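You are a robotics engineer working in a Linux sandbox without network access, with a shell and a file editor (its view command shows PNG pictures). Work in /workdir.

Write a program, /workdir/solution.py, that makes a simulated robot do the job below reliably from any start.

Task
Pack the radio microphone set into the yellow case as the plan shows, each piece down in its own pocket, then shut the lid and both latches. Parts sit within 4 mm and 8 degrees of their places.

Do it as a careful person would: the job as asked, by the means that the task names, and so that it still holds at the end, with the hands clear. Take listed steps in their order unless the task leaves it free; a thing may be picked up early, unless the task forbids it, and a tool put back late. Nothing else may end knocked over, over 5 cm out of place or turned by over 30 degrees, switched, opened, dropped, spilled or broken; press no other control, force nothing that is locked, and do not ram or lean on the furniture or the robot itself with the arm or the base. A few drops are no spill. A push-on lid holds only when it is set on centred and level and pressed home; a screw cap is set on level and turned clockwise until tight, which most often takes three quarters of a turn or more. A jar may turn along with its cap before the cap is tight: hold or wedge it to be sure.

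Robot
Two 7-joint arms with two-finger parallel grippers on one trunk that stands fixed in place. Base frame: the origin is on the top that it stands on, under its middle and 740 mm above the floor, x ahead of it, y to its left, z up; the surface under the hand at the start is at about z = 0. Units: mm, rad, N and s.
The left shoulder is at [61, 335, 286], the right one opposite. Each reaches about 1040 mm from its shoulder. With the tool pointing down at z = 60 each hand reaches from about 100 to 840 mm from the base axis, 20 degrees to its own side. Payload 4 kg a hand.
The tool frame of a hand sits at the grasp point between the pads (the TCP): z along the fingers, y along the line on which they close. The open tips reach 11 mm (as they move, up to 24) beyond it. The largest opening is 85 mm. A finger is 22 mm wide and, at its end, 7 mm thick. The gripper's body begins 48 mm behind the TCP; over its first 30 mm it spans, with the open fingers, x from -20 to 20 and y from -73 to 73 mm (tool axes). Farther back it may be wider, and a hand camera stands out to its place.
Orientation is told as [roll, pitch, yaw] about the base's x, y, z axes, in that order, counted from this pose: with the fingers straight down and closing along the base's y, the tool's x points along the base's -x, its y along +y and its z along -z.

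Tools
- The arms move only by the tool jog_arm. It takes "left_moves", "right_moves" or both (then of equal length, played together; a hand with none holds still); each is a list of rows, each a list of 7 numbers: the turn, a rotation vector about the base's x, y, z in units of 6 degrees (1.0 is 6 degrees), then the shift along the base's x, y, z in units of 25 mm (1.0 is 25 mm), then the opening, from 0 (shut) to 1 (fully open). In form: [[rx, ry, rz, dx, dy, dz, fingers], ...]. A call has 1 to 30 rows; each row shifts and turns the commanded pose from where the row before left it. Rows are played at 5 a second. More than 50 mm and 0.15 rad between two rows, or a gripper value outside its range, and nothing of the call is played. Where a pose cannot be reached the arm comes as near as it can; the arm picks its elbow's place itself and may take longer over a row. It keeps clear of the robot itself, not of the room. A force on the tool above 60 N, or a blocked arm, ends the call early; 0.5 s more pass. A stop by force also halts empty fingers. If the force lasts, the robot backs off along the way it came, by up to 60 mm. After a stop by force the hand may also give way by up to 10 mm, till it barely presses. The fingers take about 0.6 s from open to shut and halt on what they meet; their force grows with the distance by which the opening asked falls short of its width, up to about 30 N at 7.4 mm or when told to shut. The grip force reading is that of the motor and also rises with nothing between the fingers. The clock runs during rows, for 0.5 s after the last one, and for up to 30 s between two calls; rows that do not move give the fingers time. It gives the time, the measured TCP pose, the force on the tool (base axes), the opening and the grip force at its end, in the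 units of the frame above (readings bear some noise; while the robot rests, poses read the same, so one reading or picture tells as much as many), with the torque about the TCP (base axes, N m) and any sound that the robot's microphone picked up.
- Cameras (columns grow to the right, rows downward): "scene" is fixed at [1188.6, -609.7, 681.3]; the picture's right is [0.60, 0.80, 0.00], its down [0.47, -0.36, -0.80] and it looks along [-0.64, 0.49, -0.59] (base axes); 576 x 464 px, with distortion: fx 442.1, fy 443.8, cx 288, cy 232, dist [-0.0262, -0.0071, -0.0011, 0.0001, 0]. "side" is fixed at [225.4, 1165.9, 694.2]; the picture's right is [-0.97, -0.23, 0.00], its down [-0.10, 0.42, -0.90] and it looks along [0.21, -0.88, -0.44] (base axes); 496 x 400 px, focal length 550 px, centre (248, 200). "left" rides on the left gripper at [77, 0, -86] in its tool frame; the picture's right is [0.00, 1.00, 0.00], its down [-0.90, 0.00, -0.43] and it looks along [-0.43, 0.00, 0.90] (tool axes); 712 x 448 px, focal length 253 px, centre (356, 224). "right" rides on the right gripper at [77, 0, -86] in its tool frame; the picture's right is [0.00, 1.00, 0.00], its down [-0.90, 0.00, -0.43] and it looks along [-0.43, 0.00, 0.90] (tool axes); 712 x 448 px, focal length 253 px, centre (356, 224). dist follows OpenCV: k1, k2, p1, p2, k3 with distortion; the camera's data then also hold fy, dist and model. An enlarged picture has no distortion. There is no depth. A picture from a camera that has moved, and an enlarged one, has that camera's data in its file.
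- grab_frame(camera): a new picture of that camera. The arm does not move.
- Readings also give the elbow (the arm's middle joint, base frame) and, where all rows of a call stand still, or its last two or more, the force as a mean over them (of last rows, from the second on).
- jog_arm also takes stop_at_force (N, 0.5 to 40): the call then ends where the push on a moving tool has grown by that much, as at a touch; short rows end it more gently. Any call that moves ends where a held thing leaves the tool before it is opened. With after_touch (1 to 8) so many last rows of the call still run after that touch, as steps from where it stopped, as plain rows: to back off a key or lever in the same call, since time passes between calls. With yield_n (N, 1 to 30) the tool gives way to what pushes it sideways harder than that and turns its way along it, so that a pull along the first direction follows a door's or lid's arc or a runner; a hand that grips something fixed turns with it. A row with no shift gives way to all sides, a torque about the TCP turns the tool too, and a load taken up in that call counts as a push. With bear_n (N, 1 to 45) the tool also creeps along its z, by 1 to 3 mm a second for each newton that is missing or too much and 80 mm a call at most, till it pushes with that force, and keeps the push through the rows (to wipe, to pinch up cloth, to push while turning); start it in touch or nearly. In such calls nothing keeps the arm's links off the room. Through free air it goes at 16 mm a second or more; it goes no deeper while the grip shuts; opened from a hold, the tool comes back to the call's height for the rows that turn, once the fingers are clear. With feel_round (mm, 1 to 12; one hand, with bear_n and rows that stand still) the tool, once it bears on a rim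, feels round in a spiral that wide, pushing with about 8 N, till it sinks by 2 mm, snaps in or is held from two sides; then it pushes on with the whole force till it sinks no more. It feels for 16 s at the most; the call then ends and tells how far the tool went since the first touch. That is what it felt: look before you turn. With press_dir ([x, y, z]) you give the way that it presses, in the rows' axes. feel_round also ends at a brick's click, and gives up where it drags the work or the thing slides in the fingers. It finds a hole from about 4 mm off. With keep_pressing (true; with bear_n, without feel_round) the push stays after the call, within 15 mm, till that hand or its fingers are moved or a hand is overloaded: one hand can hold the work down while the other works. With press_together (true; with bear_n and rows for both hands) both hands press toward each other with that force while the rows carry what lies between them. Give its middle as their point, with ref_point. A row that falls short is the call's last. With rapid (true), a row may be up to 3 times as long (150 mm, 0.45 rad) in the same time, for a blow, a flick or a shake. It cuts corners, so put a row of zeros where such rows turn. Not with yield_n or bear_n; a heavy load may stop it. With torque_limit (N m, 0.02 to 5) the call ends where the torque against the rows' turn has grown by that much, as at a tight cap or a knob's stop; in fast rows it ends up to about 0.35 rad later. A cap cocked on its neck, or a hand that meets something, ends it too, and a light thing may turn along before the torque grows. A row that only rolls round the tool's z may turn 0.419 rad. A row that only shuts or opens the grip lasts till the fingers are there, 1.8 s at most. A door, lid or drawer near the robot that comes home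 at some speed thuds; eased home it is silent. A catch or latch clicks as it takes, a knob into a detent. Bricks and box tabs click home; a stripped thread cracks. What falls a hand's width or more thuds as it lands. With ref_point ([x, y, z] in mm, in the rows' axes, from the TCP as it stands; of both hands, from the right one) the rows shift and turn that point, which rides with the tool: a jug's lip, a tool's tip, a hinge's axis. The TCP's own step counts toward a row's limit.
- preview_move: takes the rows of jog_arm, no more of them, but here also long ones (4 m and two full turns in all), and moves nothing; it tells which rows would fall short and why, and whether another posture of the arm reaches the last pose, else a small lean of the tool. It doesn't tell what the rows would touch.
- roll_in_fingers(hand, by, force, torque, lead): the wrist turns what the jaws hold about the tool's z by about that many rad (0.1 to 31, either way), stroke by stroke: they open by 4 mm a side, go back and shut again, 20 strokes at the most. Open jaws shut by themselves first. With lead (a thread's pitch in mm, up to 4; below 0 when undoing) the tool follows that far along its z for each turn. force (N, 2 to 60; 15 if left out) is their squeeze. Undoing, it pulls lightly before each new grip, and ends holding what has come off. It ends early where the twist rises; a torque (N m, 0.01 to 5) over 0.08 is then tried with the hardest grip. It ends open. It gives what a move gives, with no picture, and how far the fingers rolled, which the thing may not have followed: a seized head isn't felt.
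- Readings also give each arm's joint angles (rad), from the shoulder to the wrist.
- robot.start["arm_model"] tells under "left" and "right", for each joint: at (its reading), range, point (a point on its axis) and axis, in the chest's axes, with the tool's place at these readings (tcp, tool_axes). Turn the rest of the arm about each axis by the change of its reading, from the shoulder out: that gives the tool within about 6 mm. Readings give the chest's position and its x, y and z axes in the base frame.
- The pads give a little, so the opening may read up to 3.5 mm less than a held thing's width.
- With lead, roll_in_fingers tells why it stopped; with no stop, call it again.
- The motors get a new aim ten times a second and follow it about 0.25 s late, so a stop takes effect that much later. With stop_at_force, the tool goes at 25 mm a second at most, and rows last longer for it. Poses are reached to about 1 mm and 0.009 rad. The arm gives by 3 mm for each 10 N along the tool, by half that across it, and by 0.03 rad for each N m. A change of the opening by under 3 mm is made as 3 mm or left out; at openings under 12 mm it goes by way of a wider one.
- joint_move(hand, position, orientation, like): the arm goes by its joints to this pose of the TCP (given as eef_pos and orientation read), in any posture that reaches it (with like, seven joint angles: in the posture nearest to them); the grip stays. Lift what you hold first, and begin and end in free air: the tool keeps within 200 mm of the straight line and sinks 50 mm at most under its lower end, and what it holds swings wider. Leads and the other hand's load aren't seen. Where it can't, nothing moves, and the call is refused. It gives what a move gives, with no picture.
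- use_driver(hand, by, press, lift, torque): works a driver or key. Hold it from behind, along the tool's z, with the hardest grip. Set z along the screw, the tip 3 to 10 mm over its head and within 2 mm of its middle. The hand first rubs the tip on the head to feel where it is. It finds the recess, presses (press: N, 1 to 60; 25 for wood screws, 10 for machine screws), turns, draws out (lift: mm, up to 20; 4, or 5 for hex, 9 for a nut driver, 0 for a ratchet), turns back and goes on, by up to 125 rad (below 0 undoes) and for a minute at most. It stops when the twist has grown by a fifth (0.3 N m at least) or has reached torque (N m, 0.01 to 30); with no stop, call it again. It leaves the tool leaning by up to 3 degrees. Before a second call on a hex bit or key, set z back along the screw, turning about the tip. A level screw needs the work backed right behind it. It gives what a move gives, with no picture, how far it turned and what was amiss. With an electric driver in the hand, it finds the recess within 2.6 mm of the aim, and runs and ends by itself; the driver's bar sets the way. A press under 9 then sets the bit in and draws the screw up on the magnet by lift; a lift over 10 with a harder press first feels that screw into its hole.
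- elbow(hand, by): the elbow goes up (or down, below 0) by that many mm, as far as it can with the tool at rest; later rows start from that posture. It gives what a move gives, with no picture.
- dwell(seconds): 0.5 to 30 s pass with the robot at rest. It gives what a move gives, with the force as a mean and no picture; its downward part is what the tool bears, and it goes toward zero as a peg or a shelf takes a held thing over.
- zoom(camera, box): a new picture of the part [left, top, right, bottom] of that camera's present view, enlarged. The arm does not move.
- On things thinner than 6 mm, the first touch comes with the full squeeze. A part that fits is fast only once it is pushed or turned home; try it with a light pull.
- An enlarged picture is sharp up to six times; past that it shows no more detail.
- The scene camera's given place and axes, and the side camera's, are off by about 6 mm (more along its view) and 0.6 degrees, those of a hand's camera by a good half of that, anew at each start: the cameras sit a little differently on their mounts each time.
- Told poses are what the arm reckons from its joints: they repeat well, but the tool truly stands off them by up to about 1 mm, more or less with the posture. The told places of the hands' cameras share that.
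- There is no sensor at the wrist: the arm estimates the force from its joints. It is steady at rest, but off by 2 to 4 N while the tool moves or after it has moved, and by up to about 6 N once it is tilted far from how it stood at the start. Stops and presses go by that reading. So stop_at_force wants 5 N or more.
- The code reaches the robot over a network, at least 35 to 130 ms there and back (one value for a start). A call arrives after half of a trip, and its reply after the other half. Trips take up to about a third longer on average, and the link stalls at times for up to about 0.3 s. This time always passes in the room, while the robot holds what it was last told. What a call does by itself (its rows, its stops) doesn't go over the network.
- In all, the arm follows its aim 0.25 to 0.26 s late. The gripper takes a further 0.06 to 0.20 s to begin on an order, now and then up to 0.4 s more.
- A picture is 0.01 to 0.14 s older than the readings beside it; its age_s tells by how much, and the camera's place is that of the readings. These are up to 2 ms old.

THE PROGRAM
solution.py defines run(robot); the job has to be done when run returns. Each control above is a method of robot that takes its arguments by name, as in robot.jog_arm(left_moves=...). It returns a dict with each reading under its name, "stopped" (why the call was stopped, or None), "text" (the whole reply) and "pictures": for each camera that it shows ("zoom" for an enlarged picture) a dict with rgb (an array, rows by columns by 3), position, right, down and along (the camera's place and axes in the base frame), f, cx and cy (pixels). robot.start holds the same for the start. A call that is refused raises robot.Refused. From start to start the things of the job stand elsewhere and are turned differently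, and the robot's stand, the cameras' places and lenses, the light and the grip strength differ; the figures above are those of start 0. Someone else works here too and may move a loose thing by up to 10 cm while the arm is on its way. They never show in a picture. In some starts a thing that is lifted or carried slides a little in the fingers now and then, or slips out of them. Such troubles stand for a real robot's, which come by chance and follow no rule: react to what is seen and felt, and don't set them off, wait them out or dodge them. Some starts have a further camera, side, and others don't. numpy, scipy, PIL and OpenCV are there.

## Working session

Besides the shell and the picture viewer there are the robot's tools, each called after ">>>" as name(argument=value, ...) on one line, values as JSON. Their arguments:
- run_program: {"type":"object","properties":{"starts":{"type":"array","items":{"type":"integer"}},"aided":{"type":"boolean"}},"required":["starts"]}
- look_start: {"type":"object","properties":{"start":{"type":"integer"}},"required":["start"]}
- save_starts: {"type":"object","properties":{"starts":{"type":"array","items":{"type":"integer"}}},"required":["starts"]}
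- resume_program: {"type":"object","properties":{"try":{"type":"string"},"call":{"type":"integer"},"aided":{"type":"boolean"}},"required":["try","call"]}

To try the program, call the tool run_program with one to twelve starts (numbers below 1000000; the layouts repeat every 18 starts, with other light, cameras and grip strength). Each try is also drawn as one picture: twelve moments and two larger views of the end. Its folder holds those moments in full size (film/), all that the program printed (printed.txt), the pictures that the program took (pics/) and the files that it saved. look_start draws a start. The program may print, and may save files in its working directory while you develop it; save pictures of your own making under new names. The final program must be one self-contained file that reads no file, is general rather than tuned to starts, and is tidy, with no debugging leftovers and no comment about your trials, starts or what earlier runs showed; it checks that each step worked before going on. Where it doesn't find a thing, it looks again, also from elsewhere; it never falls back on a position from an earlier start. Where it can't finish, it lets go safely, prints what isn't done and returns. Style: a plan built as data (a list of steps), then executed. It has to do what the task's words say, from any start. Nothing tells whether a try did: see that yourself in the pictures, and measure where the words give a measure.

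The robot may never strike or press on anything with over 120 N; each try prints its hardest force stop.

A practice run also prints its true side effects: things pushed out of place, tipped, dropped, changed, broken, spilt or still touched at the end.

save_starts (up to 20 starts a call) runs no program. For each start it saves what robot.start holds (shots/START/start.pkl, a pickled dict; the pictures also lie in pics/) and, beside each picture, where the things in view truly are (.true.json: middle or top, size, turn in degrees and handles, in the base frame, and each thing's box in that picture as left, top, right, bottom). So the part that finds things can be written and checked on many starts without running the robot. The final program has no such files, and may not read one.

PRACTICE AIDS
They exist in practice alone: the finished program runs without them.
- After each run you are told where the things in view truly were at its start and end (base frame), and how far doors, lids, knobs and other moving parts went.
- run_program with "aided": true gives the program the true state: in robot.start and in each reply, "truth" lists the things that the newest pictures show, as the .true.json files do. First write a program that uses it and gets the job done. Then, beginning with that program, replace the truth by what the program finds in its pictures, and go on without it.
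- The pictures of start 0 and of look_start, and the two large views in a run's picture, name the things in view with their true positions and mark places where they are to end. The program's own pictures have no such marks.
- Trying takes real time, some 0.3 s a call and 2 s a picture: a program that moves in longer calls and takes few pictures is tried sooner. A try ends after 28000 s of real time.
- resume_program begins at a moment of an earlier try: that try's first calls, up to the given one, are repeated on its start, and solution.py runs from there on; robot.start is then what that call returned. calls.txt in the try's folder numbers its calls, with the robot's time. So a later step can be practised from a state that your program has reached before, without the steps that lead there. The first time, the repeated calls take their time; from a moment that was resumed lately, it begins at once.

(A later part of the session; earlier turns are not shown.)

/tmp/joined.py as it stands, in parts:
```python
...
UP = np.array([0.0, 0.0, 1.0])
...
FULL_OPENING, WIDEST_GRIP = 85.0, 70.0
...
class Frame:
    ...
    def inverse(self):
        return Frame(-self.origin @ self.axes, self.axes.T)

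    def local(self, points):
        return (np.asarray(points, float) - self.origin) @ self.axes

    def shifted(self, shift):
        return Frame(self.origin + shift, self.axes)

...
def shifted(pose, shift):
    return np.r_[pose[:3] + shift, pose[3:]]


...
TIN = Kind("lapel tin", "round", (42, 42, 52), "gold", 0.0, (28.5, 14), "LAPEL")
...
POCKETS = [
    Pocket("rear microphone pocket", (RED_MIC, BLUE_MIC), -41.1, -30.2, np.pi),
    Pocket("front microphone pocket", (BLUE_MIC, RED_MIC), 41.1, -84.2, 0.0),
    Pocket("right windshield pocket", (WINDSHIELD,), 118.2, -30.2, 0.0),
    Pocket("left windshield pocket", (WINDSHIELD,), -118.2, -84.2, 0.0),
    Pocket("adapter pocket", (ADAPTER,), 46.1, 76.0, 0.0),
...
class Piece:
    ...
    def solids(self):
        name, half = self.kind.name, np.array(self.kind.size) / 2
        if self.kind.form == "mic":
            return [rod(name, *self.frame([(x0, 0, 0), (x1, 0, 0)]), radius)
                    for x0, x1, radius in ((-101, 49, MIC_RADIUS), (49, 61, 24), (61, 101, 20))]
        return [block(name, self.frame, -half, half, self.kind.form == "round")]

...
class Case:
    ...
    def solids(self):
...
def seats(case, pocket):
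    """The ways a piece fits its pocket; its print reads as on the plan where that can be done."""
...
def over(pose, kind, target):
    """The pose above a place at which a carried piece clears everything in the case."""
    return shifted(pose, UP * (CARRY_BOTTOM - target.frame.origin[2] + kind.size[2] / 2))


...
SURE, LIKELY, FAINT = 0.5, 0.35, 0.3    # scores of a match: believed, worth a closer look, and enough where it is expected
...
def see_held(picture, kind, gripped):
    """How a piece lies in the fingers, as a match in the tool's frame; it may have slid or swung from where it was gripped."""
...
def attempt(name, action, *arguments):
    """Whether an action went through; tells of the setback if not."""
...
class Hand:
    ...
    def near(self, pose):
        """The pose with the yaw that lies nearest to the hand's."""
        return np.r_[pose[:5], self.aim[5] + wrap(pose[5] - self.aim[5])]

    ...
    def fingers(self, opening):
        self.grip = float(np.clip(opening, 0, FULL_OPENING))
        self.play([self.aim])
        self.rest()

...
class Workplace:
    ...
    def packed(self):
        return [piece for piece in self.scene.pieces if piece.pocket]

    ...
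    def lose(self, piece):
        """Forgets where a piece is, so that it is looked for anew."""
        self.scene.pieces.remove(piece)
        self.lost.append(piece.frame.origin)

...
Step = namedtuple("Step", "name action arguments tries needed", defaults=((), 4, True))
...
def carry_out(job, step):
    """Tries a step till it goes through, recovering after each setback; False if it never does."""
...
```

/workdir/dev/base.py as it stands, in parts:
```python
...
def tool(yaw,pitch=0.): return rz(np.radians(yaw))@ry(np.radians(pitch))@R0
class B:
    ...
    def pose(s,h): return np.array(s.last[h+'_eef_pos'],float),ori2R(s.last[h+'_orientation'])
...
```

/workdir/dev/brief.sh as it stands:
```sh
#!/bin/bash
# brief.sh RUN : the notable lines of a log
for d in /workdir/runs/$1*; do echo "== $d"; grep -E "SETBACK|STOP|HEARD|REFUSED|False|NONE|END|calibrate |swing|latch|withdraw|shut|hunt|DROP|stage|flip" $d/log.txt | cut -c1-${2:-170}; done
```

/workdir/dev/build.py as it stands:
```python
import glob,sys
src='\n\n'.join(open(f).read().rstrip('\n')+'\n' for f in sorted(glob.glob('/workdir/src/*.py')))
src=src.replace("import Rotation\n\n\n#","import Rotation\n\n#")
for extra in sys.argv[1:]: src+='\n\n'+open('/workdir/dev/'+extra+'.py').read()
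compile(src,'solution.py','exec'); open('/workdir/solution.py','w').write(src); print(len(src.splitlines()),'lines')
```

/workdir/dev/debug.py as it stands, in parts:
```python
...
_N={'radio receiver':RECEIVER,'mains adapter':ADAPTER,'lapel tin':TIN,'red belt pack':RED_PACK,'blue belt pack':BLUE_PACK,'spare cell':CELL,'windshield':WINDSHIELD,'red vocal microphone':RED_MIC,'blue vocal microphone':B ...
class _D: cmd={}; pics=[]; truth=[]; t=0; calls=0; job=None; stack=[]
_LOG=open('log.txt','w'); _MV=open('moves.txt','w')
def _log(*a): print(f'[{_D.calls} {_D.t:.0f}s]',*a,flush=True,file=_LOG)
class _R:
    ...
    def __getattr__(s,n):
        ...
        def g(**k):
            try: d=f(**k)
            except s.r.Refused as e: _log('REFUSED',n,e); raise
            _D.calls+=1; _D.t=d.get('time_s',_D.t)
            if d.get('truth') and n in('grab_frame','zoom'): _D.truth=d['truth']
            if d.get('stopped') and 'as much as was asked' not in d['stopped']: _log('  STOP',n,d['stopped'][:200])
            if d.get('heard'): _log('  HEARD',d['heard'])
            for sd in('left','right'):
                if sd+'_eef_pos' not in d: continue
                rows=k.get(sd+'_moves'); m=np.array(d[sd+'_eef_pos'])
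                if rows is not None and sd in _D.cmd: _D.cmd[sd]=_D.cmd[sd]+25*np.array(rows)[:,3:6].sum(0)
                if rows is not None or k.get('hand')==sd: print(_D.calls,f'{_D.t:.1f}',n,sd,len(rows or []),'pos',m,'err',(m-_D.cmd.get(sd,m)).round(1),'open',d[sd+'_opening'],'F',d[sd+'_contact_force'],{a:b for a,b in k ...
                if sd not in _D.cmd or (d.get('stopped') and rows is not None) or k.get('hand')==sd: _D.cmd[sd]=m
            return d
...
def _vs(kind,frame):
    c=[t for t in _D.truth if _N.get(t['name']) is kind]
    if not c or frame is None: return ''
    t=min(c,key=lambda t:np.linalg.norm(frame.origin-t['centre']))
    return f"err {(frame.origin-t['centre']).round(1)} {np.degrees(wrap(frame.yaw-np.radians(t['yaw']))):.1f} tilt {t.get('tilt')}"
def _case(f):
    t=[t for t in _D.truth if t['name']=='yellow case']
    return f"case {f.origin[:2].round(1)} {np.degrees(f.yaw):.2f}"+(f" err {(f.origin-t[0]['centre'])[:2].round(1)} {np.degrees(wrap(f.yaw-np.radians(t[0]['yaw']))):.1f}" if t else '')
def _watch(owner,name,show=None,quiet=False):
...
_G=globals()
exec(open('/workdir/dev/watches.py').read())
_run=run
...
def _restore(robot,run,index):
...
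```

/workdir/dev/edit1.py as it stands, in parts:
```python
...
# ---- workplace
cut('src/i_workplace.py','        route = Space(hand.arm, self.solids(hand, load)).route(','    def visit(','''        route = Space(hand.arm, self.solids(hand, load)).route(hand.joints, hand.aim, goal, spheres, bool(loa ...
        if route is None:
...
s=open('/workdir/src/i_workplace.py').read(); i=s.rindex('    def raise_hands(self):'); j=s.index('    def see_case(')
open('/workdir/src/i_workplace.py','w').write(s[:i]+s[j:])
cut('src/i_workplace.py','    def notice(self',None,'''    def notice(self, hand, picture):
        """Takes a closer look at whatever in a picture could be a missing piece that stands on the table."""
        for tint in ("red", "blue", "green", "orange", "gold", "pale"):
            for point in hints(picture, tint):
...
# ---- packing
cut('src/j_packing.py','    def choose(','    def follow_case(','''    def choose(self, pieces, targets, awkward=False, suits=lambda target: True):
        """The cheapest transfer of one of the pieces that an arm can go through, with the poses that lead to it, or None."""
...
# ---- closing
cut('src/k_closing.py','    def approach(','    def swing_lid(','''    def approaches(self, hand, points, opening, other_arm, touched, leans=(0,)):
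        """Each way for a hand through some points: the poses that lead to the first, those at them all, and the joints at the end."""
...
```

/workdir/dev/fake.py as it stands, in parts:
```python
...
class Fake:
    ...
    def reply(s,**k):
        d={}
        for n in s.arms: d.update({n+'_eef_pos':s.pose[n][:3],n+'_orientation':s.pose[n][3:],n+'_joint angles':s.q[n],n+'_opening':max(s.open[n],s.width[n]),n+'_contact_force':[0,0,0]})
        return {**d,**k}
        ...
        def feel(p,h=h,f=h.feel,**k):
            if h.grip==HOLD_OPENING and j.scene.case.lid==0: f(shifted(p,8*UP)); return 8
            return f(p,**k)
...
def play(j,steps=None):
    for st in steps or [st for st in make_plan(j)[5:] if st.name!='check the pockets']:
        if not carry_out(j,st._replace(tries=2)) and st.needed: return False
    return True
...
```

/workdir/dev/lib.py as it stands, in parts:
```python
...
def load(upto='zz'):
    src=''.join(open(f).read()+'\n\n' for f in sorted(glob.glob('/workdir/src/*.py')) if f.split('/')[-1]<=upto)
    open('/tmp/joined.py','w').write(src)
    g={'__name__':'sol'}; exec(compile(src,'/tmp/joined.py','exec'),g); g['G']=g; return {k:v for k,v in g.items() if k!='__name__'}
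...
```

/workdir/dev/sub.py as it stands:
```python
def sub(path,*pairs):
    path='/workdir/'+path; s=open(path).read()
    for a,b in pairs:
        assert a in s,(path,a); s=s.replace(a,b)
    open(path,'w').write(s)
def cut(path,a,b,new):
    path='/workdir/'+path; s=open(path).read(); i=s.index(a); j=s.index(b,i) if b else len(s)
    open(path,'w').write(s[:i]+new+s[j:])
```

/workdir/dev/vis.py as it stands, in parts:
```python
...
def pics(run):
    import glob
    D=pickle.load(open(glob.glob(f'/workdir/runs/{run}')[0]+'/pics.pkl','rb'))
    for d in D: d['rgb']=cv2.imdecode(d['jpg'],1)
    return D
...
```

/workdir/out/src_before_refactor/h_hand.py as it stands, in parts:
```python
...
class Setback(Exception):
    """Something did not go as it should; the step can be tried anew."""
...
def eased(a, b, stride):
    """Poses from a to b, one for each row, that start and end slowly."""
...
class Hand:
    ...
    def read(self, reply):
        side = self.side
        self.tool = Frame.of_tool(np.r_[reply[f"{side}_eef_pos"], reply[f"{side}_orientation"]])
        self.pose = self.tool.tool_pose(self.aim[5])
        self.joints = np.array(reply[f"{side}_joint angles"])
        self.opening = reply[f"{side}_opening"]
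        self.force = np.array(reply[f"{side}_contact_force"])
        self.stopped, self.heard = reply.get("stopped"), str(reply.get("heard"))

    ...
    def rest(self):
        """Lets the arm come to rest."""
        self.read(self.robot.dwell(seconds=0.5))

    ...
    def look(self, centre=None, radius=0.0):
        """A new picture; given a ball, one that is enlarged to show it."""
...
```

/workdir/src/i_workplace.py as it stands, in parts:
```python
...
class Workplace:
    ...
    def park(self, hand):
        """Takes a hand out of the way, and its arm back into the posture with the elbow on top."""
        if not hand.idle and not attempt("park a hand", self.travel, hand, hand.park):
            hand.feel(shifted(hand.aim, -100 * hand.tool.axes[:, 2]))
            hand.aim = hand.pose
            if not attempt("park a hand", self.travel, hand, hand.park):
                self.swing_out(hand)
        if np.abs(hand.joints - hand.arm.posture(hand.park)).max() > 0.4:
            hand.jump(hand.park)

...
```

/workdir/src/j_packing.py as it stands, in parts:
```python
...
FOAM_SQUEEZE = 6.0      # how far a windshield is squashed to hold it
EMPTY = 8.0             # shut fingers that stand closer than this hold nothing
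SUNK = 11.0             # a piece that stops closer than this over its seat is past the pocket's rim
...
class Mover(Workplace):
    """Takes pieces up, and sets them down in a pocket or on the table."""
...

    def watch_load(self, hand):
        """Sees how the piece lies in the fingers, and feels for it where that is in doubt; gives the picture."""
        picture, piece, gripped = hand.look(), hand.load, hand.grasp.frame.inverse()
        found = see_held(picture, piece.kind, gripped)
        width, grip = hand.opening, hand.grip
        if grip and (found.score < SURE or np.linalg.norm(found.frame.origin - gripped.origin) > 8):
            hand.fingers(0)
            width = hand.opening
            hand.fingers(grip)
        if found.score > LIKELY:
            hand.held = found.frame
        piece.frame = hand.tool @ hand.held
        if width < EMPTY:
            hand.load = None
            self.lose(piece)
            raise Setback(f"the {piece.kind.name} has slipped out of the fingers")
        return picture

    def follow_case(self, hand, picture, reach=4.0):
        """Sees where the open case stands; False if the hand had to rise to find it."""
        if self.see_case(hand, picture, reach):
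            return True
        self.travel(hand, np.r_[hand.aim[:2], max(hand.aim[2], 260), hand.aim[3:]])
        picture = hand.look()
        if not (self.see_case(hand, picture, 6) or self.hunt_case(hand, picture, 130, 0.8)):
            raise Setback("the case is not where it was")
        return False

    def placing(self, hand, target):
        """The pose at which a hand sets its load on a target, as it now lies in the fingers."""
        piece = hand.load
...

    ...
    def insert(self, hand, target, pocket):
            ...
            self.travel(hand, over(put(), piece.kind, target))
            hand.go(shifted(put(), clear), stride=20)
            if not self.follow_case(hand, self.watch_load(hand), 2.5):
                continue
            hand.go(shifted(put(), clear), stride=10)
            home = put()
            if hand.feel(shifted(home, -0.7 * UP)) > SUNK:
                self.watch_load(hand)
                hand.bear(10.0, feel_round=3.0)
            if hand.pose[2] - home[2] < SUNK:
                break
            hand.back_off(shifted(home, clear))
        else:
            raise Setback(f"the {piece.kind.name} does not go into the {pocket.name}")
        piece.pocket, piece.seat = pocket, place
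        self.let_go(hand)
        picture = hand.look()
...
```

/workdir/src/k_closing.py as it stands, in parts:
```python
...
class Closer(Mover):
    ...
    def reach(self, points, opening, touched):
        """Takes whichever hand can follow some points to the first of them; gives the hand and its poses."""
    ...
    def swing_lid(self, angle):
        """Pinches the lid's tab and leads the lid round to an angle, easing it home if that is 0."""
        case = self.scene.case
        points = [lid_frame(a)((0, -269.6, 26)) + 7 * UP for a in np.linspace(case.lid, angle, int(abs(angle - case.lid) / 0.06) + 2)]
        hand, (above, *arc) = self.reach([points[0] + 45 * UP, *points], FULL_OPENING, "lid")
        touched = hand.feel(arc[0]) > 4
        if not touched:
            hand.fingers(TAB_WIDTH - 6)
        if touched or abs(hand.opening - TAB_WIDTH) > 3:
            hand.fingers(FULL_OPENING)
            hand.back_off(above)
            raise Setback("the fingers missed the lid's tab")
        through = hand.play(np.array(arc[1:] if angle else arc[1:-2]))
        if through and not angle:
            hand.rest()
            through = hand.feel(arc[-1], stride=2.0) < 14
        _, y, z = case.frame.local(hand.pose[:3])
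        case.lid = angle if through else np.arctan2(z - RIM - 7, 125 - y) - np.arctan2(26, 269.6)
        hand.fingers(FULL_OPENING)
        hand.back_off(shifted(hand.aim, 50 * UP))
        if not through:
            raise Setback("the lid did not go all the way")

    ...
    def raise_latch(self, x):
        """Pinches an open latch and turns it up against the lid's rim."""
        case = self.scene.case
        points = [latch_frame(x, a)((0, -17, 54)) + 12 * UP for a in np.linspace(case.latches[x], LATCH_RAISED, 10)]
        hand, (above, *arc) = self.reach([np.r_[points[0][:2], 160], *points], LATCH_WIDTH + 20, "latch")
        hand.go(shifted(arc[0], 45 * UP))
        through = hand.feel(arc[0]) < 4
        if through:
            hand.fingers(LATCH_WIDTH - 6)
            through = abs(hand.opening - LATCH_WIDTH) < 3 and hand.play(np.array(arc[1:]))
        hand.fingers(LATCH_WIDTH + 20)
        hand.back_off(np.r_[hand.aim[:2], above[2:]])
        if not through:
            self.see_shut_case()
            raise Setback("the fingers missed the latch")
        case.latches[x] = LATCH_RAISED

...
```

```bash
cd /workdir/dev && python - <<'E'
from sub import *
sub('src/i_workplace.py',("hand.feel(shifted(hand.aim, -100 * hand.tool.axes[:, 2]))","hand.feel(shifted(hand.aim, np.clip(hand.aim[2] - 300, -100, 0) * hand.tool.axes[:, 2]))"))
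sub('src/k_closing.py',('hand, (above, *arc) = self.reach([points[0] + 45 * UP, *points], FULL_OPENING, "lid")','hand, (above, *arc, _) = self.reach([points[0] + 45 * UP, *points, points[-1] + 45 * UP], FULL_OPENING, "lid")'),
("hand.feel(arc[0]) > 4\n        if not touched","hand.feel(arc[0]) > 4\n        if not touched"),("shifted(hand.aim, 50 * UP)","shifted(hand.aim, 45 * UP)"),
("hand.play(np.array(arc[1:] if angle else arc[1:-2]))","hand.play(arc[1:] if angle else arc[1:-2])"),("hand.play(np.array(arc[1:]))","hand.play(arc[1:])"))
E
cat > watches.py <<'E'
_watch(Workplace,'raise_hands',lambda r,s:[h.joints.round(1).tolist() for h in s.hands])
_watch(Workplace,'find_case',lambda r,s:_case(s.scene.case.frame))
_watch(Workplace,'calibrate_cameras',lambda r,s:_case(s.scene.case.frame)+str([(h.mount.origin.round(1).tolist(),np.degrees(Rotation.from_matrix(h.mount.axes).as_rotvec()).round(2).tolist()) for h in s.hands]))
_watch(_G,'calibrate',lambda r,*a:f'support {r[2].support:.2f} {r[2].count}')
_watch(Workplace,'read_plan',lambda r,s:f'{s.scene.board.origin.round()} {np.degrees(s.scene.board.yaw):.1f} '+str([(t['centre'],t['yaw']) for t in _D.truth if 'plan' in t['name']])+str(all(k is p.kinds[0] for p,k in s.wanted.items())))
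_watch(Workplace,'visit',lambda r,s,*a,**k:f'{r[0].side} {r[0].aim[:3].round()} {np.degrees(r[0].aim[4:]).round()} share {r[1].mean():.2f}')
for _n in('survey','notice','identify','look_round','notice_fallen','review'): _watch(Workplace,_n,quiet=True)
_watch(_G,'match',lambda r,p,k,*a,**kw:f'  #{getattr(p,"index","")} {k.name} {r.score:.2f} {r.frame.origin.round() if r.frame else None} {_vs(k,r.frame)}' if _D.stack[-1]!='notice' else None)
_watch(_G,'match_fallen',lambda r,p,k,near,*a:f'  FALLEN #{[q.index for q in p]} {k.name} near {near.round()} {r.score:.2f} shown {r.shown:.2f} {r.frame and r.frame.origin.round()} up {r.frame and r.frame.axes[2].round(2)} {_vs(k,r.frame)}')
_watch(Workplace,'inspect',lambda r,s,k,p:(lambda q:f'  FALLEN -> {q.kind.name} turns {q.turns} pocket {q.pocket and q.pocket.name} lean {np.degrees(np.arccos(min(1,q.frame.axes[2,2]))):.0f} {_vs(q.kind,q.frame)}')(s.scene.pieces[-1]))
def _inv(r,p,k,h):
    d=r.frame@h.inverse()
    return f'  #{p.index} {k.name} {r.score:.2f} shown {r.shown:.2f} moved {(r.frame.origin-h.origin).round(1)} {np.degrees(Rotation.from_matrix(d.axes).as_rotvec()).round(1)} {_vs(k,p.tool@r.frame)}'
_watch(_G,'see_held',_inv)
_watch(Mover,'choose',lambda r,*a,**k:r and f'{r[0].piece.kind.name} {r[0].hand.side} {r[1][-1][:3].round()} {np.degrees(r[1][-1][3:]).round()} w{r[0].grasp.width} twist {r[0].grasp.twist:.1f} tcost {r[0].target.cost:.0f} legs {len(r[1])}' or 'NONE')
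for _n in('take','insert','put_away','watch_load'): _watch(Mover,_n,quiet=True)
def _keep(r,*a,**k): _D.last=r
_watch(_G,'refine',_keep); _watch(_G,'settle',_keep)
_watch(Workplace,'see_case',lambda r,s,h,p,*a:f'  #{p.index} {r} {_D.last[1].support:.2f}/{_D.last[1].count} '+_case(s.scene.case.frame))
_watch(Workplace,'hunt_case')
_watch(Workplace,'swing_out')
_watch(Mover,'sits',lambda r,s,h,p,pc:f'  #{p.index} {r} {pc.kind.name} {_D.last.score:.2f} shown {_D.last.shown:.2f} {(s.scene.case.frame@pc.seat).local(_D.last.frame.origin).round(1)} seat-'+_vs(pc.kind,s.scene.case.frame@pc.seat))
_watch(Workplace,'track',lambda r,s,h,p,q:f'  #{p.index} {q.kind.name} {"GONE" if r is None else round(r,1)} {_D.last.score:.2f} shown {_D.last.shown:.2f} {_vs(q.kind,q.frame)}' if r is None or r>4 or np.linalg.norm(q.frame.origin[:2]-h.aim[:2])<45 else None)
_watch(Hand,'feel',lambda r,h,p,*a,**k:f'  short {r:.1f} {(h.pose-p)[:3].round(1)} F {h.force}')
_watch(Hand,'bear',lambda r,h,*a,**k:f'  BEAR {h.pose[:3].round(1)} F {h.force} {_D.text[-300:] if "feel_round" in k else ""}')
_watch(Hand,'can',lambda r,h,p:None if r else f'  CANNOT {h.side} {_D.text[:250]}')
_watch(Hand,'fingers',lambda r,h,o:f'  {o:.0f} -> {h.opening} {_D.reply.get(h.side+"_gripper_force")}' if o<h.opening-1.5 or o<42 else None)
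for _n in('swing_lid','raise_latch','press_latch','recover'): _watch(Closer,_n)
_watch(Job,'check_pockets'); _watch(Job,'make_room')
_watch(Job,'restage',lambda r,s,p,*a,**k:f'stage {r} {p.kind.name}')
_watch(Mover,'set_down',lambda r,s,h,t:f'stage at {t.frame.origin.round()} up {t.frame.axes[2].round(1)}')
_watch(Job,'pack',quiet=True)
_watch(Closer,'see_shut_case',lambda r,s,*a:f'{_D.last[1].support:.2f} '+_case(s.scene.case.frame))
_watch(_G,'read_label',lambda r,*a:f'  {np.round(r,2)}' if _D.stack[-1]=='identify' else None)
E
python - <<'E'
from sub import *
sub('dev/debug.py',("            _D.calls+=1; _D.t=","            _D.text=d.get('text','').replace('\\n',' '); _D.reply=d\n            _D.calls+=1; _D.t="),
("class _D: cmd={};","class _D: last=None; text=''; reply={}; cmd={};"))
sub('dev/brief.sh',("|DROP|","|DROP|FALLEN|GONE|BEAR|CANNOT|make_room|"))
E
cd .. && python dev/fake.py "[0,7,8,3]" | cut -c1-300; grep -n "tin\|short" runs/018_start18/log.txt | sed -n '/lapel tin l\|lapel tin r/,+14p' | cut -c1-200 | tail -22; sed -n '510,520p' runs/018_start18/calls.txt | cut -c1-200
```

```text
0 True hone:r-2 hone:l-2 ield:l0 ield:r0 pter:r0 iver:r0 cell:r0 cell:r-35 pack:r0 pack:r0 LID76  tin:l-12 (stage) LID100  tin:l12 LID0 hold r[-70.  40.] hold r[70. 40.] 674s cpu 54
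7 True hone:r-2 hone:r-2 ield:r0 ield:r0 pter:r-24  tin:r0 iver:r24 cell:r0W pack:r0 cell:l-24W (stage) cell:r0 LID76 pack:r-45W (stage) LID100 pack:r0 LID0 hold r[-70.  40.] hold r[70. 40.] 704s cpu 34
8 True hone:r-14 hone:l-14 ield:r0 ield:r0 pter:r0  tin:r0 iver:r0 cell:r0 cell:r0 pack:r-12 LID76 pack:r12 (stage) LID100 pack:r0 LID0 hold r[-70.  40.] hold r[70. 40.] 687s cpu 15
3 True hone:r-2 hone:l-2 ield:l-12 ield:r0  tin:r0 iver:r12 cell:r0 cell:r-12 pack:r0 pack:r0 LID76 pter:l-12W (stage) LID100 pter:l0 LID0 hold r[-70.  40.] hold r[70. 40.] 674s cpu 16
238:[529 928s] feel   short 22.4 [-0.1  0.3 22.4] F [-1.6  1.5  3.2] 
239:[534 932s] see_held   #89 lapel tin 0.71 shown 0.81 moved [0.  0.1 0.5] [0. 0. 0.] err [ 0.3  0.4 -0.8] -0.4 tilt 0 
241:[539 937s] see_held   #90 lapel tin 0.67 shown 0.79 moved [-0.2  0.  -0.1] [0.  0.3 0. ] err [ 0.5  1.1 -1.1] -0.5 tilt 0 
243:[542 940s] feel   short 21.7 [ 0.1  0.5 21.7] F [-0.1  0.   2.1] 
244:[547 944s] see_held   #91 lapel tin 0.74 shown 0.80 moved [-1.   0.   1.1] [-0.   0.2  0. ] err [ 0.3  0.6 -2.2] 0.1 tilt 1 
246:[552 950s] see_held   #92 lapel tin 0.70 shown 0.80 moved [ 0.2 -0.3  0. ] [0.1 0.1 0. ] err [-0.2  0.7 -1.4] -0.4 tilt 1 
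248:[555 953s] feel   short 20.4 [-0.6 -0.7 20.4] F [-1.   0.1  2.9] 
263:[586 1000s] choose lapel tin left [314. 254. 128.] [ -0.  12. -82.] w42 twist 0.0 tcost 0.0 legs 1 
264:[589 1006s] review   #99 True [('l tin', '[-0.2  0.4  0. ] -0.4')] 
265:[593 1011s] feel   short 0.9 [0.9 0.2 0.2] F [0.  0.2 1.8] 
270:[598 1022s] see_held   #100 lapel tin 0.36 shown 0.18 moved [-27.4   0.4  16.4] [ -0.1 -25.1  -0. ] err [-48.3  16.4  63. ] -33.8 tilt 0 
271:[598 1022s] watch_load SETBACK the lapel tin has slipped out of the fingers
273:[603 1036s] match   #102 lapel tin 0.59 [329. 141.  26.] err [0.6 0.3 0. ] -0.2 tilt 0 
274:[603 1036s] match   #102 lapel tin 0.25 [318. 155.  21.] err [-9.6 14.  -5. ] -88.3 tilt 0 
276:[603 1036s] choose lapel tin left [329. 141. 126.] [   0.    0. -288.] w42 twist 0.0 tcost 0.0 legs 1 cpu 1.8
277:[606 1046s] review   #103 True [('l tin', '[ 0.2 -0.7  0. ] -0.1')] 
278:[610 1051s] feel   short 0.4 [ 0.1 -0.3  0.3] F [ 0.3 -0.3  2.2] 
280:[616 1062s] see_held   #104 lapel tin 0.67 shown 0.76 moved [-0.8 -0.1  2.1] [-0.2  1.4 -0. ] err [ 0.6  0.4 -1.9] -0.4 tilt 0 
282:[621 1066s] see_held   #105 lapel tin 0.71 shown 0.76 moved [ 0.3  0.2 -0.3] [-0.2  0.1 -0. ] err [ 0.7  0.5 -1.1] -0.8 tilt 1 
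284:[625 1071s] feel   short 0.6 [ 0.3 -0.1  0.5] F [-0.3 -1.3  1. ] 
286:[629 1074s] sits   #106 True lapel tin 0.77 shown 0.73 [ 0.5  0.2 -2.7] seat-err [ 0.9 -0.5 -0. ] -0.7 tilt 0 
299:[632 1079s] sits   #107 True lapel tin 0.78 shown 0.72 [-0.  -0.1 -1.8] seat-err [ 0.7  0.2 -0. ] -0.6 tilt 0 
510 911.2 s dwell
511 912.5 s jog_arm
512 913.6 s dwell
513 913.7 s grab_frame
514 914.5 s jog_arm
515 915.6 s dwell
516 916.8 s jog_arm
517 917.5 s jog_arm
518 918.6 s dwell
519 919.8 s jog_arm
520 920.8 s dwell
```

```bash
cd /workdir && sed -n '228,238p' runs/018_start18/log.txt | cut -c1-200; python - <<'E'
import pickle
D=pickle.load(open('/workdir/runs/018_start18/pics.pkl','rb'))
for i in range(78,90): print(i,D[i]['tag'],D[i]['call'],D[i]['cam'],[p[0][-5:] for p in D[i]['state']['pieces'] if p[2] is None])
E
head -3 runs/018_start18/calls.txt; grep -n "grab_frame" runs/018_start18/calls.txt | sed -n '55,66p'; cat dev/ex7.py
```

```text
[501 888s] fingers   0 -> 42.0 
[508 909s] see_held   #85 lapel tin 0.69 shown 0.81 moved [0.5 0.1 1.2] [-0.  -0.1  0. ] err [ 0.4  0.9 -1.1] -0.5 tilt 0 
[508 909s] see_case   #85 True 0.84/111 case [ 400.9 -104.9] 126.32 err [ 0.9 -1.9] -0.7 
[513 914s] see_held   #86 lapel tin 0.72 shown 0.80 moved [-0.1  0.1 -0.6] [-0.   0.1  0. ] err [ 0.6  0.8 -0.7] 0.2 tilt 0 
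[513 914s] see_case   #86 True 0.85/71 case [ 400.9 -105.2] 126.30 err [ 0.9 -2.2] -0.7 
[516 917s] feel   short 22.5 [ 0.2 -0.6 22.5] F [-0.5  1.1  1.1] 
[521 921s] see_held   #87 lapel tin 0.72 shown 0.81 moved [-0.2 -0.1  0.2] [-0.1 -0.2  0. ] err [-0.4  1.1 -0.1] 0.1 tilt 0 
[521 921s] see_case   #87 True 0.84/112 case [ 400.7 -105.4] 126.31 err [ 0.7 -2.4] -0.7 
[526 925s] see_held   #88 lapel tin 0.69 shown 0.81 moved [ 0.3 -0.2 -0.2] [ 0.  -0.1  0. ] err [ 0.3  0.7 -0.5] 0.2 tilt 0 
[526 925s] see_case   #88 True 0.85/71 case [ 400.5 -105.3] 126.30 err [ 0.5 -2.3] -0.7 
[529 928s] feel   short 22.4 [-0.1  0.3 22.4] F [-1.6  1.5  3.2] 
78 survey 446 right []
79 identify 447 right []
80 take 463 left ['l tin']
81 watch_load 474 left ['l tin']
82 survey 492 left []
83 identify 493 left []
84 take 496 left ['l tin']
85 watch_load 508 left ['l tin']
86 watch_load 513 left ['l tin']
87 watch_load 521 left ['l tin']
88 watch_load 526 left ['l tin']
89 watch_load 534 left ['l tin']
1 1.0 s jog_arm
2 2.2 s jog_arm
3 10.0 s joint_move
344:344 576.7 s grab_frame
352:352 585.0 s grab_frame
355:355 588.9 s grab_frame
365:365 604.1 s grab_frame
370:370 608.5 s grab_frame
378:378 616.8 s grab_frame
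381:381 623.1 s grab_frame
391:391 638.9 s grab_frame
396:396 643.2 s grab_frame
404:404 652.1 s grab_frame
420:420 722.4 s grab_frame
429:429 733.7 s grab_frame
def run(robot):
    b=B(robot); 
    c=dict(centre=[392,-110],yaw=127); C=np.r_[c['centre'][:2],0]; cy=c['yaw']; Rc=rz(np.radians(cy))
    W=lambda x,y,z: C+Rc@[x,y,z]
    def show(tag,cam='scene'):
        r=b.grab(cam,None,tag)
        print(tag,[(t['name'][12:17],t.get('now',t['centre']+[t.get('yaw')])) for t in r['truth'] if 'case' in t['name']])
    def rows(h,pts,op,**kw):
        p=b.cmd[h][0]; rr=[]
        for q in pts: rr.append([0,0,0]+list(map(float,(q-p)/25))+[op]); p=q
        r=b.upd(robot.jog_arm(**{h+'_moves':rr},**kw)); b.op[h]=op
        b.cmd[h]=(b.pose(h)[0],b.cmd[h][1]) if r['stopped'] else (p,b.cmd[h][1])
        print('rows',(Rc.T@(b.pose(h)[0]-C)).round(1),'want',(Rc.T@(p-C)).round(1),'F',(Rc.T@r[h+'_contact_force']).round(1),r[h+'_ft_torque'],r[h+'_opening'],r['stopped'],[l for l in r['text'].split(chr(10)) if not l.startswith(('left','right','chest','time'))],[k for k in r if not k.startswith(('left','right','chest','time','stop','text','pict','truth'))])
        return r

    b.op['left']=0
    b.move('left',W(-100,-200,160)); 
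    b.move('right',W(0,50,300),op=0.5); b.move('right',W(0,50,145))
    r=rows('right',np.linspace(W(0,50,145),W(0,50,115),16)[1:],0.5,stop_at_force=8); print(r['text'][:300])
    r=rows('right',[b.cmd['right'][0]]*5,0.5,bear_n=35,keep_pressing=True); print(r['text'][:400]); show('press')
    for x in(-100,100):
        b.move('left',W(x,-190,160)); b.move('left',W(x,-190,88))
        for y in range(-176,-146,3):
            r=rows('left',np.linspace(b.cmd['left'][0],W(x,y,88),3)[1:],0); show('push%d'%y); print(r['right_contact_force'])
            if np.linalg.norm(r['left_contact_force'])>45: break
        b.move('left',W(x,-190,88)); b.move('left',W(x,-190,160)); show('pushed','left')
    b.move('right',W(0,50,300)); show('end','left')
    b.save()
```

```bash
cd /workdir && cat > dev/ex9.py <<'E'
def run(robot):
    j=_restore(robot,'018_start18',84)
    f=j.placing; bias=[np.array([1.8,-1.8,0])]
    j.placing=lambda h,t: shifted(f(h,t),bias[0])
    tin=next(p for p in POCKETS if TIN in p.kinds)
    print(carry_out(j,Step('tin',j.pack,(tin,True))))
    for name,b in (('right windshield pocket',(2.5,0,0)),('inner cell pocket',(2.5,2.5,0))):
        pk=next(p for p in POCKETS if p.name==name); piece=next(p for p in j.packed() if p.pocket is pk)
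        j.scene.solids(); piece.pocket=None; bias[0]=np.zeros(3)
        w=j.watch_load
        def wl(h):
            if h.grip:
                g=h.grip; h.fingers(0); h.fingers(g)
            j.watch_load=w; return w(h)
        j.watch_load=wl
        print(attempt('unpack',j.restage,piece,seats(j.scene.case.frame,pk)))
        bias[0]=np.array(b,float)
        print(carry_out(j,Step(name,j.pack,(pk,True))))
E
python dev/build.py ex9 debug
```

```text
2437 lines
```

>>> resume_program(try="018_start18", call=497, aided=true)

```text
start 18: the program ran to its end; ended at 1365 s after 270 calls; force stops 0; side effects: none; picture: runs/020_start18/film.png
truly, at the start (base frame, mm): yellow case middle [400.0, -103.0, 31.0], turned 127.0 degrees; radio receiver middle [580.0, -452.0, 32.0], turned 132.0 degrees; mains adapter middle [127.0, 70.0, 28.0], turned 66.0 degrees; red belt pack middle [420.0, 153.0, 33.0], turned 131.0 degrees; blue belt pack middle [654.0, -235.0, 33.0], turned 28.0 degrees; spare cell middle [858.0, -301.0, 29.0], turned 42.0 degrees; spare cell middle [286.0, 151.0, 29.0], turned 6.0 degrees; windshield middle [531.0, -335.0, 30.0], turned -28.0 degrees; windshield middle [234.0, 108.0, 30.0], turned 117.0 degrees; red vocal microphone middle [748.0, -190.0, 19.0], turned -42.0 degrees; blue vocal microphone middle [309.0, 256.0, 19.0], turned 135.0 degrees; yellow case lid middle [254.0, -213.0, 183.0], turned to 100.0 degrees (shut 0.0, open 100.0); yellow case right latch middle [476.0, 78.0, 23.0], turned to 70.0 degrees (shut 0.0, open 70.0); packing plan middle [452.0, -555.0, 133.0], turned 135.0 degrees; yellow case left latch middle [595.0, -82.0, 23.0], turned to 70.0 degrees (shut 0.0, open 70.0)
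truly, at the end (base frame, mm): yellow case middle [400.0, -103.0, 31.0], turned 127.0 degrees; radio receiver middle [384.0, -209.0, 58.0], turned 127.0 degrees; mains adapter middle [311.0, -112.0, 54.0], turned 127.0 degrees; lapel tin middle [267.0, -52.0, 52.0], turned 127.0 degrees; red belt pack middle [449.0, -206.0, 59.0], turned 126.0 degrees; blue belt pack middle [403.0, -144.0, 59.0], turned 127.0 degrees; spare cell middle [356.0, -82.0, 55.0], turned 126.0 degrees; spare cell middle [318.0, -30.0, 55.0], turned 126.0 degrees; windshield middle [537.0, -148.0, 56.0], turned 99.0 degrees; windshield middle [355.0, 9.0, 56.0], turned -137.0 degrees; red vocal microphone middle [448.0, -118.0, 54.0], turned -53.0 degrees; blue vocal microphone middle [443.0, -21.0, 54.0], turned 126.0 degrees; yellow case lid middle [253.0, -212.0, 183.0], turned to 100.0 degrees (shut 0.0, open 100.0); yellow case right latch middle [476.0, 78.0, 23.0], turned to 70.0 degrees (shut 0.0, open 70.0); yellow case left latch middle [595.0, -83.0, 23.0], turned to 70.0 degrees (shut 0.0, open 70.0); packing plan middle [452.0, -555.0, 133.0], turned 135.0 degrees
truly, parts that move: yellow case lid turns from 0 (shut) to 100 (open) degrees: 100 at the start, 75.2 to 100 on the way, 100 at the end; yellow case right latch turns from 0 (shut) to 70 (open) degrees: 70 at the start, 70 to 70 on the way, 70 at the end; yellow case left latch turns from 0 (shut) to 70 (open) degrees: 70 at the start, 70 to 70 on the way, 70 at the end
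True
unpack: the windshield has slipped out of the fingers
False
True
True
True
```

```bash
cd /workdir; cut -c1-420 runs/020_start18/log.txt
```

```text
[498 883s] choose lapel tin left [314. 255. 128.] [ -0.  12. -84.] w42 twist 0.0 tcost 0 legs 1 cpu 1.7
[501 886s] track   #0 lapel tin 1.4 0.56 shown 1.00 err [-0.2  0.8  0. ] -0.2 tilt 0 
[505 892s] feel   short 0.1 [ 0.  -0.   0.1] F [-0.3 -0.5  0.6] 
[507 895s] fingers   0 -> 42.0 43.9 
[513 902s] see_held   #1 lapel tin 0.67 shown 0.78 moved [-0.2  0.1  1.1] [0.  0.4 0.1] err [ 0.2  0.7 -1.3] 0.1 tilt 0 
[513 902s] see_case   #1 True 0.67/70 case [ 399.9 -103.7] 126.27 err [-0.1 -0.7] -0.7 
[519 907s] see_held   #2 lapel tin 0.69 shown 0.77 moved [0.  0.1 0.4] [0.  0.3 0.1] err [ 0.3  0.7 -0.7] -0.4 tilt 0 
[519 907s] see_case   #2 True 0.84/73 case [ 400.5 -104.8] 126.32 err [ 0.5 -1.8] -0.7 
[522 911s] feel   short 22.3 [ 0.3 -0.3 22.3] F [0.3 0.8 1.1] 
[523 911s] see_held   #3 lapel tin 0.71 shown 0.77 moved [ 0.1 -0.1  0.3] [0.1 0.2 0.1] err [-0.1  1.1 -0.4] 0.1 tilt 0 
[524 928s] bear   BEAR [269.8 -54.2 100. ] F [-1.6 -0.3  8.6] .169, 1.553, -0.017, 1.539, 0.033] right_elbow: [71.9, -349.8, 705.9] left joints allow a turn about the tool's z of: [6.283, -1.047] the left tool went since the first touch: [-0.4, 3.2, -0.6] chest position: [-0.0, -0.1, 285.8] chest axes: [[1.0, 0.0, 0.0001], [0.0, 1.0, 0.0], [-0.0001, 0.0, 1.0]] 
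[530 932s] see_held   #4 lapel tin 0.68 shown 0.79 moved [-1.5 -0.   2.6] [ 0.1 -0.4  0.1] err [ 0.1  0.4 -2.6] -0.6 tilt 2 
[530 932s] see_case   #4 True 0.68/71 case [ 399.8 -104.5] 126.19 err [-0.2 -1.5] -0.8 
[536 937s] see_held   #5 lapel tin 0.68 shown 0.76 moved [-1.4  0.1  2.1] [ 0.1 -0.3  0.1] err [ 0.1  0.4 -2.5] -0.5 tilt 1 
[536 937s] see_case   #5 True 0.86/72 case [ 400.6 -104.8] 126.32 err [ 0.6 -1.8] -0.7 
[539 940s] feel   short 20.1 [ 0.3  0.4 20.1] F [-0.6  0.5  1.8] 
[540 940s] see_held   #6 lapel tin 0.72 shown 0.79 moved [-1.4  0.1  1.8] [-0.1 -0.5  0.1] err [ 0.   0.6 -2.3] 0.0 tilt 1 
[541 957s] bear   BEAR [271.6 -55.6  99.9] F [-5.9  0.8  9.1] 0.169, 1.553, -0.017, 1.539, 0.033] right_elbow: [71.9, -349.8, 705.9] left joints allow a turn about the tool's z of: [6.283, -1.047] the left tool went since the first touch: [1.6, 0.9, -0.5] chest position: [-0.0, -0.1, 285.8] chest axes: [[1.0, 0.0, 0.0001], [0.0, 1.0, 0.0], [-0.0001, 0.0, 1.0]] 
[549 963s] see_held   #7 lapel tin 0.70 shown 0.80 moved [-2.1 -0.   2.8] [ 0.  -2.   0.1] err [ 0.1 -0.3 -3.1] -0.5 tilt 3 
[549 963s] see_case   #7 True 0.73/70 case [ 399.9 -104.1] 126.25 err [-0.1 -1.1] -0.7 
[555 968s] see_held   #8 lapel tin 0.67 shown 0.79 moved [-1.6  0.3  1.9] [ 0.  -2.1  0.1] err [-0.3  0.2 -2.7] -0.0 tilt 2 
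[555 968s] see_case   #8 True 0.59/27 case [ 400.  -104.1] 126.33 err [-0.  -1.1] -0.7 
[558 971s] feel   short 20.1 [ 0.  -0.4 20.1] F [ 0.  -0.2  0.1] 
[559 971s] see_held   #9 lapel tin 0.66 shown 0.81 moved [-1.4  0.2  2. ] [-0.  -1.8  0. ] err [ 0.1  1.  -2.7] -0.4 tilt 2 
[560 978s]   STOP jog_arm stopped in row 5 (left hand): it sank and bears again, or is held from two sides; the commanded pose is now the measured one
[560 978s] bear   BEAR [266.6 -54.6  78.2] F [0.5 0.  1. ] 6.283, -1.047] the left tool went since the first touch: [-2.3, 2.4, -21.6] chest position: [-0.0, -0.1, 285.8] chest axes: [[1.0, 0.0, 0.0], [0.0, 1.0, 0.0], [0.0, 0.0, 1.0]] stopped in row 5 (left hand): it sank and bears again, or is held from two sides; the commanded pose is now the measured one 
[565 982s] see_case   #10 True 0.86/81 case [ 399.2 -104.7] 126.35 err [-0.8 -1.7] -0.7 
[565 982s] sits   #10 True lapel tin 0.75 shown 0.74 [ 0.6 -0.3 -3.8] seat-err [-0.3 -0.8  0. ] -0.7 tilt 0 
[566 982s] choose windshield left [357.  10. 147.] [   0.   12. -339.] w42.0 twist 0.0 tcost -4 legs 1 cpu 17.5
[570 1013s] track   #11 windshield 0.6 0.79 shown 0.65 err [-0.  -0.9  0. ] -121.9 tilt 0 
[574 1019s] feel   short 1.8 [ 0.1 -0.3  1.7] F [-0.1 -0.8  5.5] 
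[576 1021s] fingers   36 -> 34.6 4.1 
[583 1032s] fingers   0 -> 23.4 41.6 
[584 1033s]   HEARD thud
[585 1034s] fingers   36 -> 36.4 0.0 
[586 1034s] see_held   #12 windshield 0.00 shown 0.61 moved [0. 0. 0.] [0. 0. 0.] err [ 40.5  40.2 114.8] -96.5 tilt 94 
[588 1036s] fingers   0 -> 0.0 31.1 
[590 1038s] fingers   36 -> 36.0 0.0 
[590 1038s] watch_load SETBACK the windshield has slipped out of the fingers
[599 1063s] visit left [274. 115. 208.] [ 16. -76.] share 0.58 
[603 1070s] visit left [257. 246. 208.] [ -11. -170.] share 1.00 
[607 1073s] visit left [169. 331. 194.] [ -23. -162.] share 1.00 
[611 1080s] visit left [326. 227. 215.] [ -22. -291.] share 1.00 
[612 1080s] match_fallen   FALLEN #[14, 15, 16] windshield near [275. 217.  30.] 0.85 shown 0.87 [273. 216.  18.] up [-0.82 -0.57 -0.09] err [-0.1 -0.2 -0.8] 173.4 tilt 95 cpu 8.2
[612 1080s] inspect   FALLEN -> windshield turns 1 pocket None lean 95 err [-0.1 -0.2 -0.8] 173.4 tilt 95 cpu 8.5
[618 1105s] choose windshield right [264. 208. 105.] [  0. -45. 403.] w42.0 twist 0.0 tcost -4 legs 5 cpu 3.3
[623 1120s] track   #17 windshield 0.7 0.89 shown 1.00 err [ 0.5 -0.  -0.8] 173.3 tilt 95 
[627 1126s] feel   short 0.2 [-0.1  0.   0.2] F [ 1.  -0.5  0.3] 
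[629 1128s] fingers   36 -> 35.3 3.7 
[636 1143s] see_held   #18 windshield 0.86 shown 0.77 moved [1.5 0.1 1.5] [0.3 0.4 0.3] err [2.1 0.5 0.3] -132.4 tilt 1 
[640 1149s] feel   short 2.1 [1.1 0.3 1.7] F [ 0.4 -1.8  3. ] 
[644 1154s] set_down stage at [313. 257.  30.] up [0. 0. 1.] 
[644 1154s] restage stage True windshield cpu 3.6
[647 1162s] visit right [322. 191. 249.] [ -1. 301.] share 0.60 
[655 1176s] visit left [286. 287. 206.] [ -25. -176.] share 1.00 
[660 1185s] visit left [301. 287. 206.] [-15. -24.] share 0.93 
[666 1201s] visit left [401. 227. 201.] [  -4. -327.] share 0.98 
[667 1201s] match_fallen   FALLEN #[20, 21, 22] windshield near [316. 258.  30.] 0.86 shown 1.00 [314. 257.  29.] up [-0. -0.  1.] err [-0.1 -0.5 -0.8] -95.8 tilt 0 cpu 9.0
[667 1201s] inspect   FALLEN -> windshield turns 0 pocket None lean 0 err [-0.1 -0.5  0. ] -95.8 tilt 0 cpu 9.3
[668 1201s] choose windshield left [315. 254. 125.] [   0.  -12. -243.] w42 twist 0.0 tcost 0 legs 1 cpu 1.8
[671 1217s] track   #23 windshield 0.7 0.89 shown 1.00 err [ 0.6 -0.4 -0. ] -97.4 tilt 0 
[675 1222s] feel   short 1.3 [-0.3  1.3  0.1] F [-0.7  0.5  0.4] 
[677 1225s] fingers   36 -> 35.7 2.2 
[683 1234s] see_held   #24 windshield 0.85 shown 0.67 moved [ 0.4 -0.7  1.4] [ 0.  -0.3 -0. ] err [-0.7  0.4 -1.4] -96.9 tilt 0 
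[683 1234s] see_case   #24 True 0.98/89 case [ 398.3 -104.5] 126.29 err [-1.7 -1.5] -0.7 
[689 1238s] see_held   #25 windshield 0.82 shown 0.67 moved [ 0.3 -0.5  1.1] [ 0.1  0.  -0. ] err [ 0.2 -0.6 -1.2] -97.8 tilt 1 
[689 1238s] see_case   #25 True 1.00/53 case [ 398.3 -104.5] 126.26 err [-1.7 -1.5] -0.7 
[693 1243s] feel   short 0.3 [-0.1  0.3 -0. ] F [0.5 0.4 1.9] 
[698 1248s] see_case   #26 True 0.86/95 case [ 398.7 -104.6] 126.32 err [-1.3 -1.6] -0.7 
[698 1248s] sits   #26 True windshield 0.82 shown 0.62 [-0.9 -1.9 -0.3] seat-err [-1.9 -0.5  0. ] -96.7 tilt 0 
[699 1248s] choose spare cell left [354. -81. 148.] [   0.   12. -234.] w20.0 twist 0.0 tcost -4 legs 1 cpu 8.0
[702 1262s] track   #27 spare cell 2.3 0.88 shown 0.83 err [ 1.4 -0.9 -0. ] -0.8 tilt 0 
[706 1267s] feel   short 0.3 [-0.  -0.3 -0.1] F [0.  0.8 1. ] 
[708 1270s] fingers   0 -> 19.9 44.0 
[715 1283s] see_held   #28 spare cell 0.68 shown 0.52 moved [-2.9  0.   2.1] [-0.2 -0.4  0.1] err [ 0.5  0.3 -1.8] -0.6 tilt 0 
[718 1288s] feel   short 1.6 [ 0.3 -0.2  1.6] F [ 0.7 -0.8  1.8] 
[720 1291s] fingers   28 -> 28.0 0.2 
[722 1293s] set_down stage at [313. 257.  29.] up [0. 0. 1.] 
[722 1293s] restage stage True spare cell cpu 8.5
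[731 1320s] visit left [360. 237. 260.] [   3. -254.] share 0.64 
[733 1320s] match   #30 spare cell 0.85 [314. 257.  29.] err [ 0.7 -0.3 -0. ] 179.8 tilt 0 
[733 1320s] read_label   [0.4  0.91] 
[734 1320s] choose spare cell left [315. 255. 132.] [   0.  -12. -234.] w20 twist 0.0 tcost 0 legs 1 
[737 1325s] track   #31 spare cell 0.6 0.79 shown 1.00 err [ 0.3  0.1 -0. ] -0.4 tilt 0 
[741 1330s] feel   short 0.4 [-0.2  0.1 -0.3] F [-0.9  0.7  1.3] 
[743 1332s] fingers   0 -> 19.9 44.2 
[750 1346s] see_held   #32 spare cell 0.71 shown 0.64 moved [ 0.3 -0.2  6.4] [ 0.  -0.9  0.1] err [-0.6  0.3 -1.8] 0.3 tilt 1 
[750 1346s] see_case   #32 True 0.95/44 case [ 400.4 -104.4] 126.24 err [ 0.4 -1.4] -0.8 
[756 1351s] see_held   #33 spare cell 0.70 shown 0.64 moved [ 0.3 -0.1  6.7] [-0.  -0.9  0.2] err [ 0.3 -0.7 -1.6] 0.2 tilt 0 
[756 1351s] see_case   #33 True 0.91/23 case [ 400.  -104.4] 126.21 err [ 0.  -1.4] -0.8 
[759 1354s] feel   short 21.2 [ 0.3 -1.  21.1] F [0.3 0.5 1.5] 
[760 1354s] see_held   #34 spare cell 0.70 shown 0.63 moved [ 0.3 -0.4  6.8] [-0.1 -0.9  0.2] err [-0.  -0.8 -1.7] 0.3 tilt 0 
[761 1360s]   STOP jog_arm stopped in row 5 (left hand): it sank and bears again, or is held from two sides; the commanded pose is now the measured one
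[761 1360s] bear   BEAR [354.7 -80.1  88.7] F [-0.6  0.8  2.6] .873, -6.283] the left tool went since the first touch: [-3.1, -1.3, -21.9] chest position: [-0.0, -0.1, 285.8] chest axes: [[1.0, 0.0, 0.0], [0.0, 1.0, 0.0], [0.0, 0.0, 1.0]] stopped in row 5 (left hand): it sank and bears again, or is held from two sides; the commanded pose is now the measured one 
[763 1362s] fingers   28 -> 28.0 0.1 
[766 1365s] see_case   #35 True 0.99/82 case [ 400.6 -104.4] 126.36 err [ 0.6 -1.4] -0.6 
[766 1365s] sits   #35 True spare cell 0.80 shown 0.81 [ 1.6  0.4 -1.8] seat-err [ 2.  -1.5  0. ] 0.4 tilt 0 
[766 1365s] END cpu 61 pics 36
```

```bash
cd /workdir/dev && python - <<'E'
from sub import *
sub('src/h_hand.py',('        self.opening = reply[f"{side}_opening"]\n','        self.opening, self.squeeze = reply[f"{side}_opening"], reply[f"{side}_gripper_force"]\n'))
cut('src/j_packing.py','    def watch_load(','    def follow_case(','''    def watch_load(self, hand):
        """Sees how the piece lies in the fingers, and that it is still there; gives the picture."""
        picture, piece = hand.look(), hand.load
        found = see_held(picture, piece.kind, hand.grasp.frame.inverse())
        if found.score > LIKELY:
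            hand.held = found.frame
        piece.frame = hand.tool @ hand.held
        if hand.opening < EMPTY or hand.squeeze < SLACK and found.score < SURE:
            hand.load = None
            self.lose(piece)
            raise Setback(f"the {piece.kind.name} has slipped out of the fingers")
        return picture

''')
sub('src/j_packing.py',("EMPTY = 8.0             # shut fingers that stand closer than this hold nothing","EMPTY, SLACK = 8.0, 0.8 # fingers that stand closer than this, or squeeze less, hold nothing"),("feel_round=3.0","feel_round=4.5"))
sub('dev/fake.py',("n+'_contact_force':[0,0,0]","n+'_contact_force':[0,0,0],n+'_gripper_force':5"))
sub('dev/watches.py',("{_vs(k,p.tool@r.frame)}'","{_vs(k,p.tool@r.frame)} sq {max(h.squeeze if h.load else 0 for h in _D.job.hands)}'"),("{_D.text[-300:] if \"feel_round\" in k else \"\"}","{_D.text.split(\"first touch\")[-1][:24] if \"feel_round\" in k else \"\"}"))
E
cat > drops.py <<'E'
_ins=Mover.insert; _done=set(); _dice=None
def _insert(self,hand,target,pocket):
    global _dice
    if _dice is None: _dice=np.random.default_rng(int(abs(self.scene.case.frame.origin[0])*10))
    if pocket not in _done and _dice.random()<.8:
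        _done.add(pocket); case=self.scene.case.frame
        for _ in range(8):
            xy=np.clip(np.array([pocket.x,pocket.y])+_dice.normal(0,35,2)+(0,-25),(-170,-135),(170,80))
            pose=over(self.placing(hand,target),hand.load.kind,target); pose=pose+np.r_[case((*xy,0))[:2]-target.frame.origin[:2],0,0,0,_dice.normal(0,.6)]
            if attempt('inject',self.travel,hand,pose):
                g=hand.grip; hand.fingers(min(hand.grasp.width+22,85)); hand.play([hand.aim]*2); hand.rest()
                hand.play(eased(hand.aim,shifted(hand.aim,40*UP),20)); hand.fingers(g)
                _log('DROP',hand.load.kind.name,xy.round()); raise Setback('injected')
    _done.add(pocket)
    return _ins(self,hand,target,pocket)
Mover.insert=_insert
E
cd .. && python dev/build.py drops debug
```

```text
2430 lines
```

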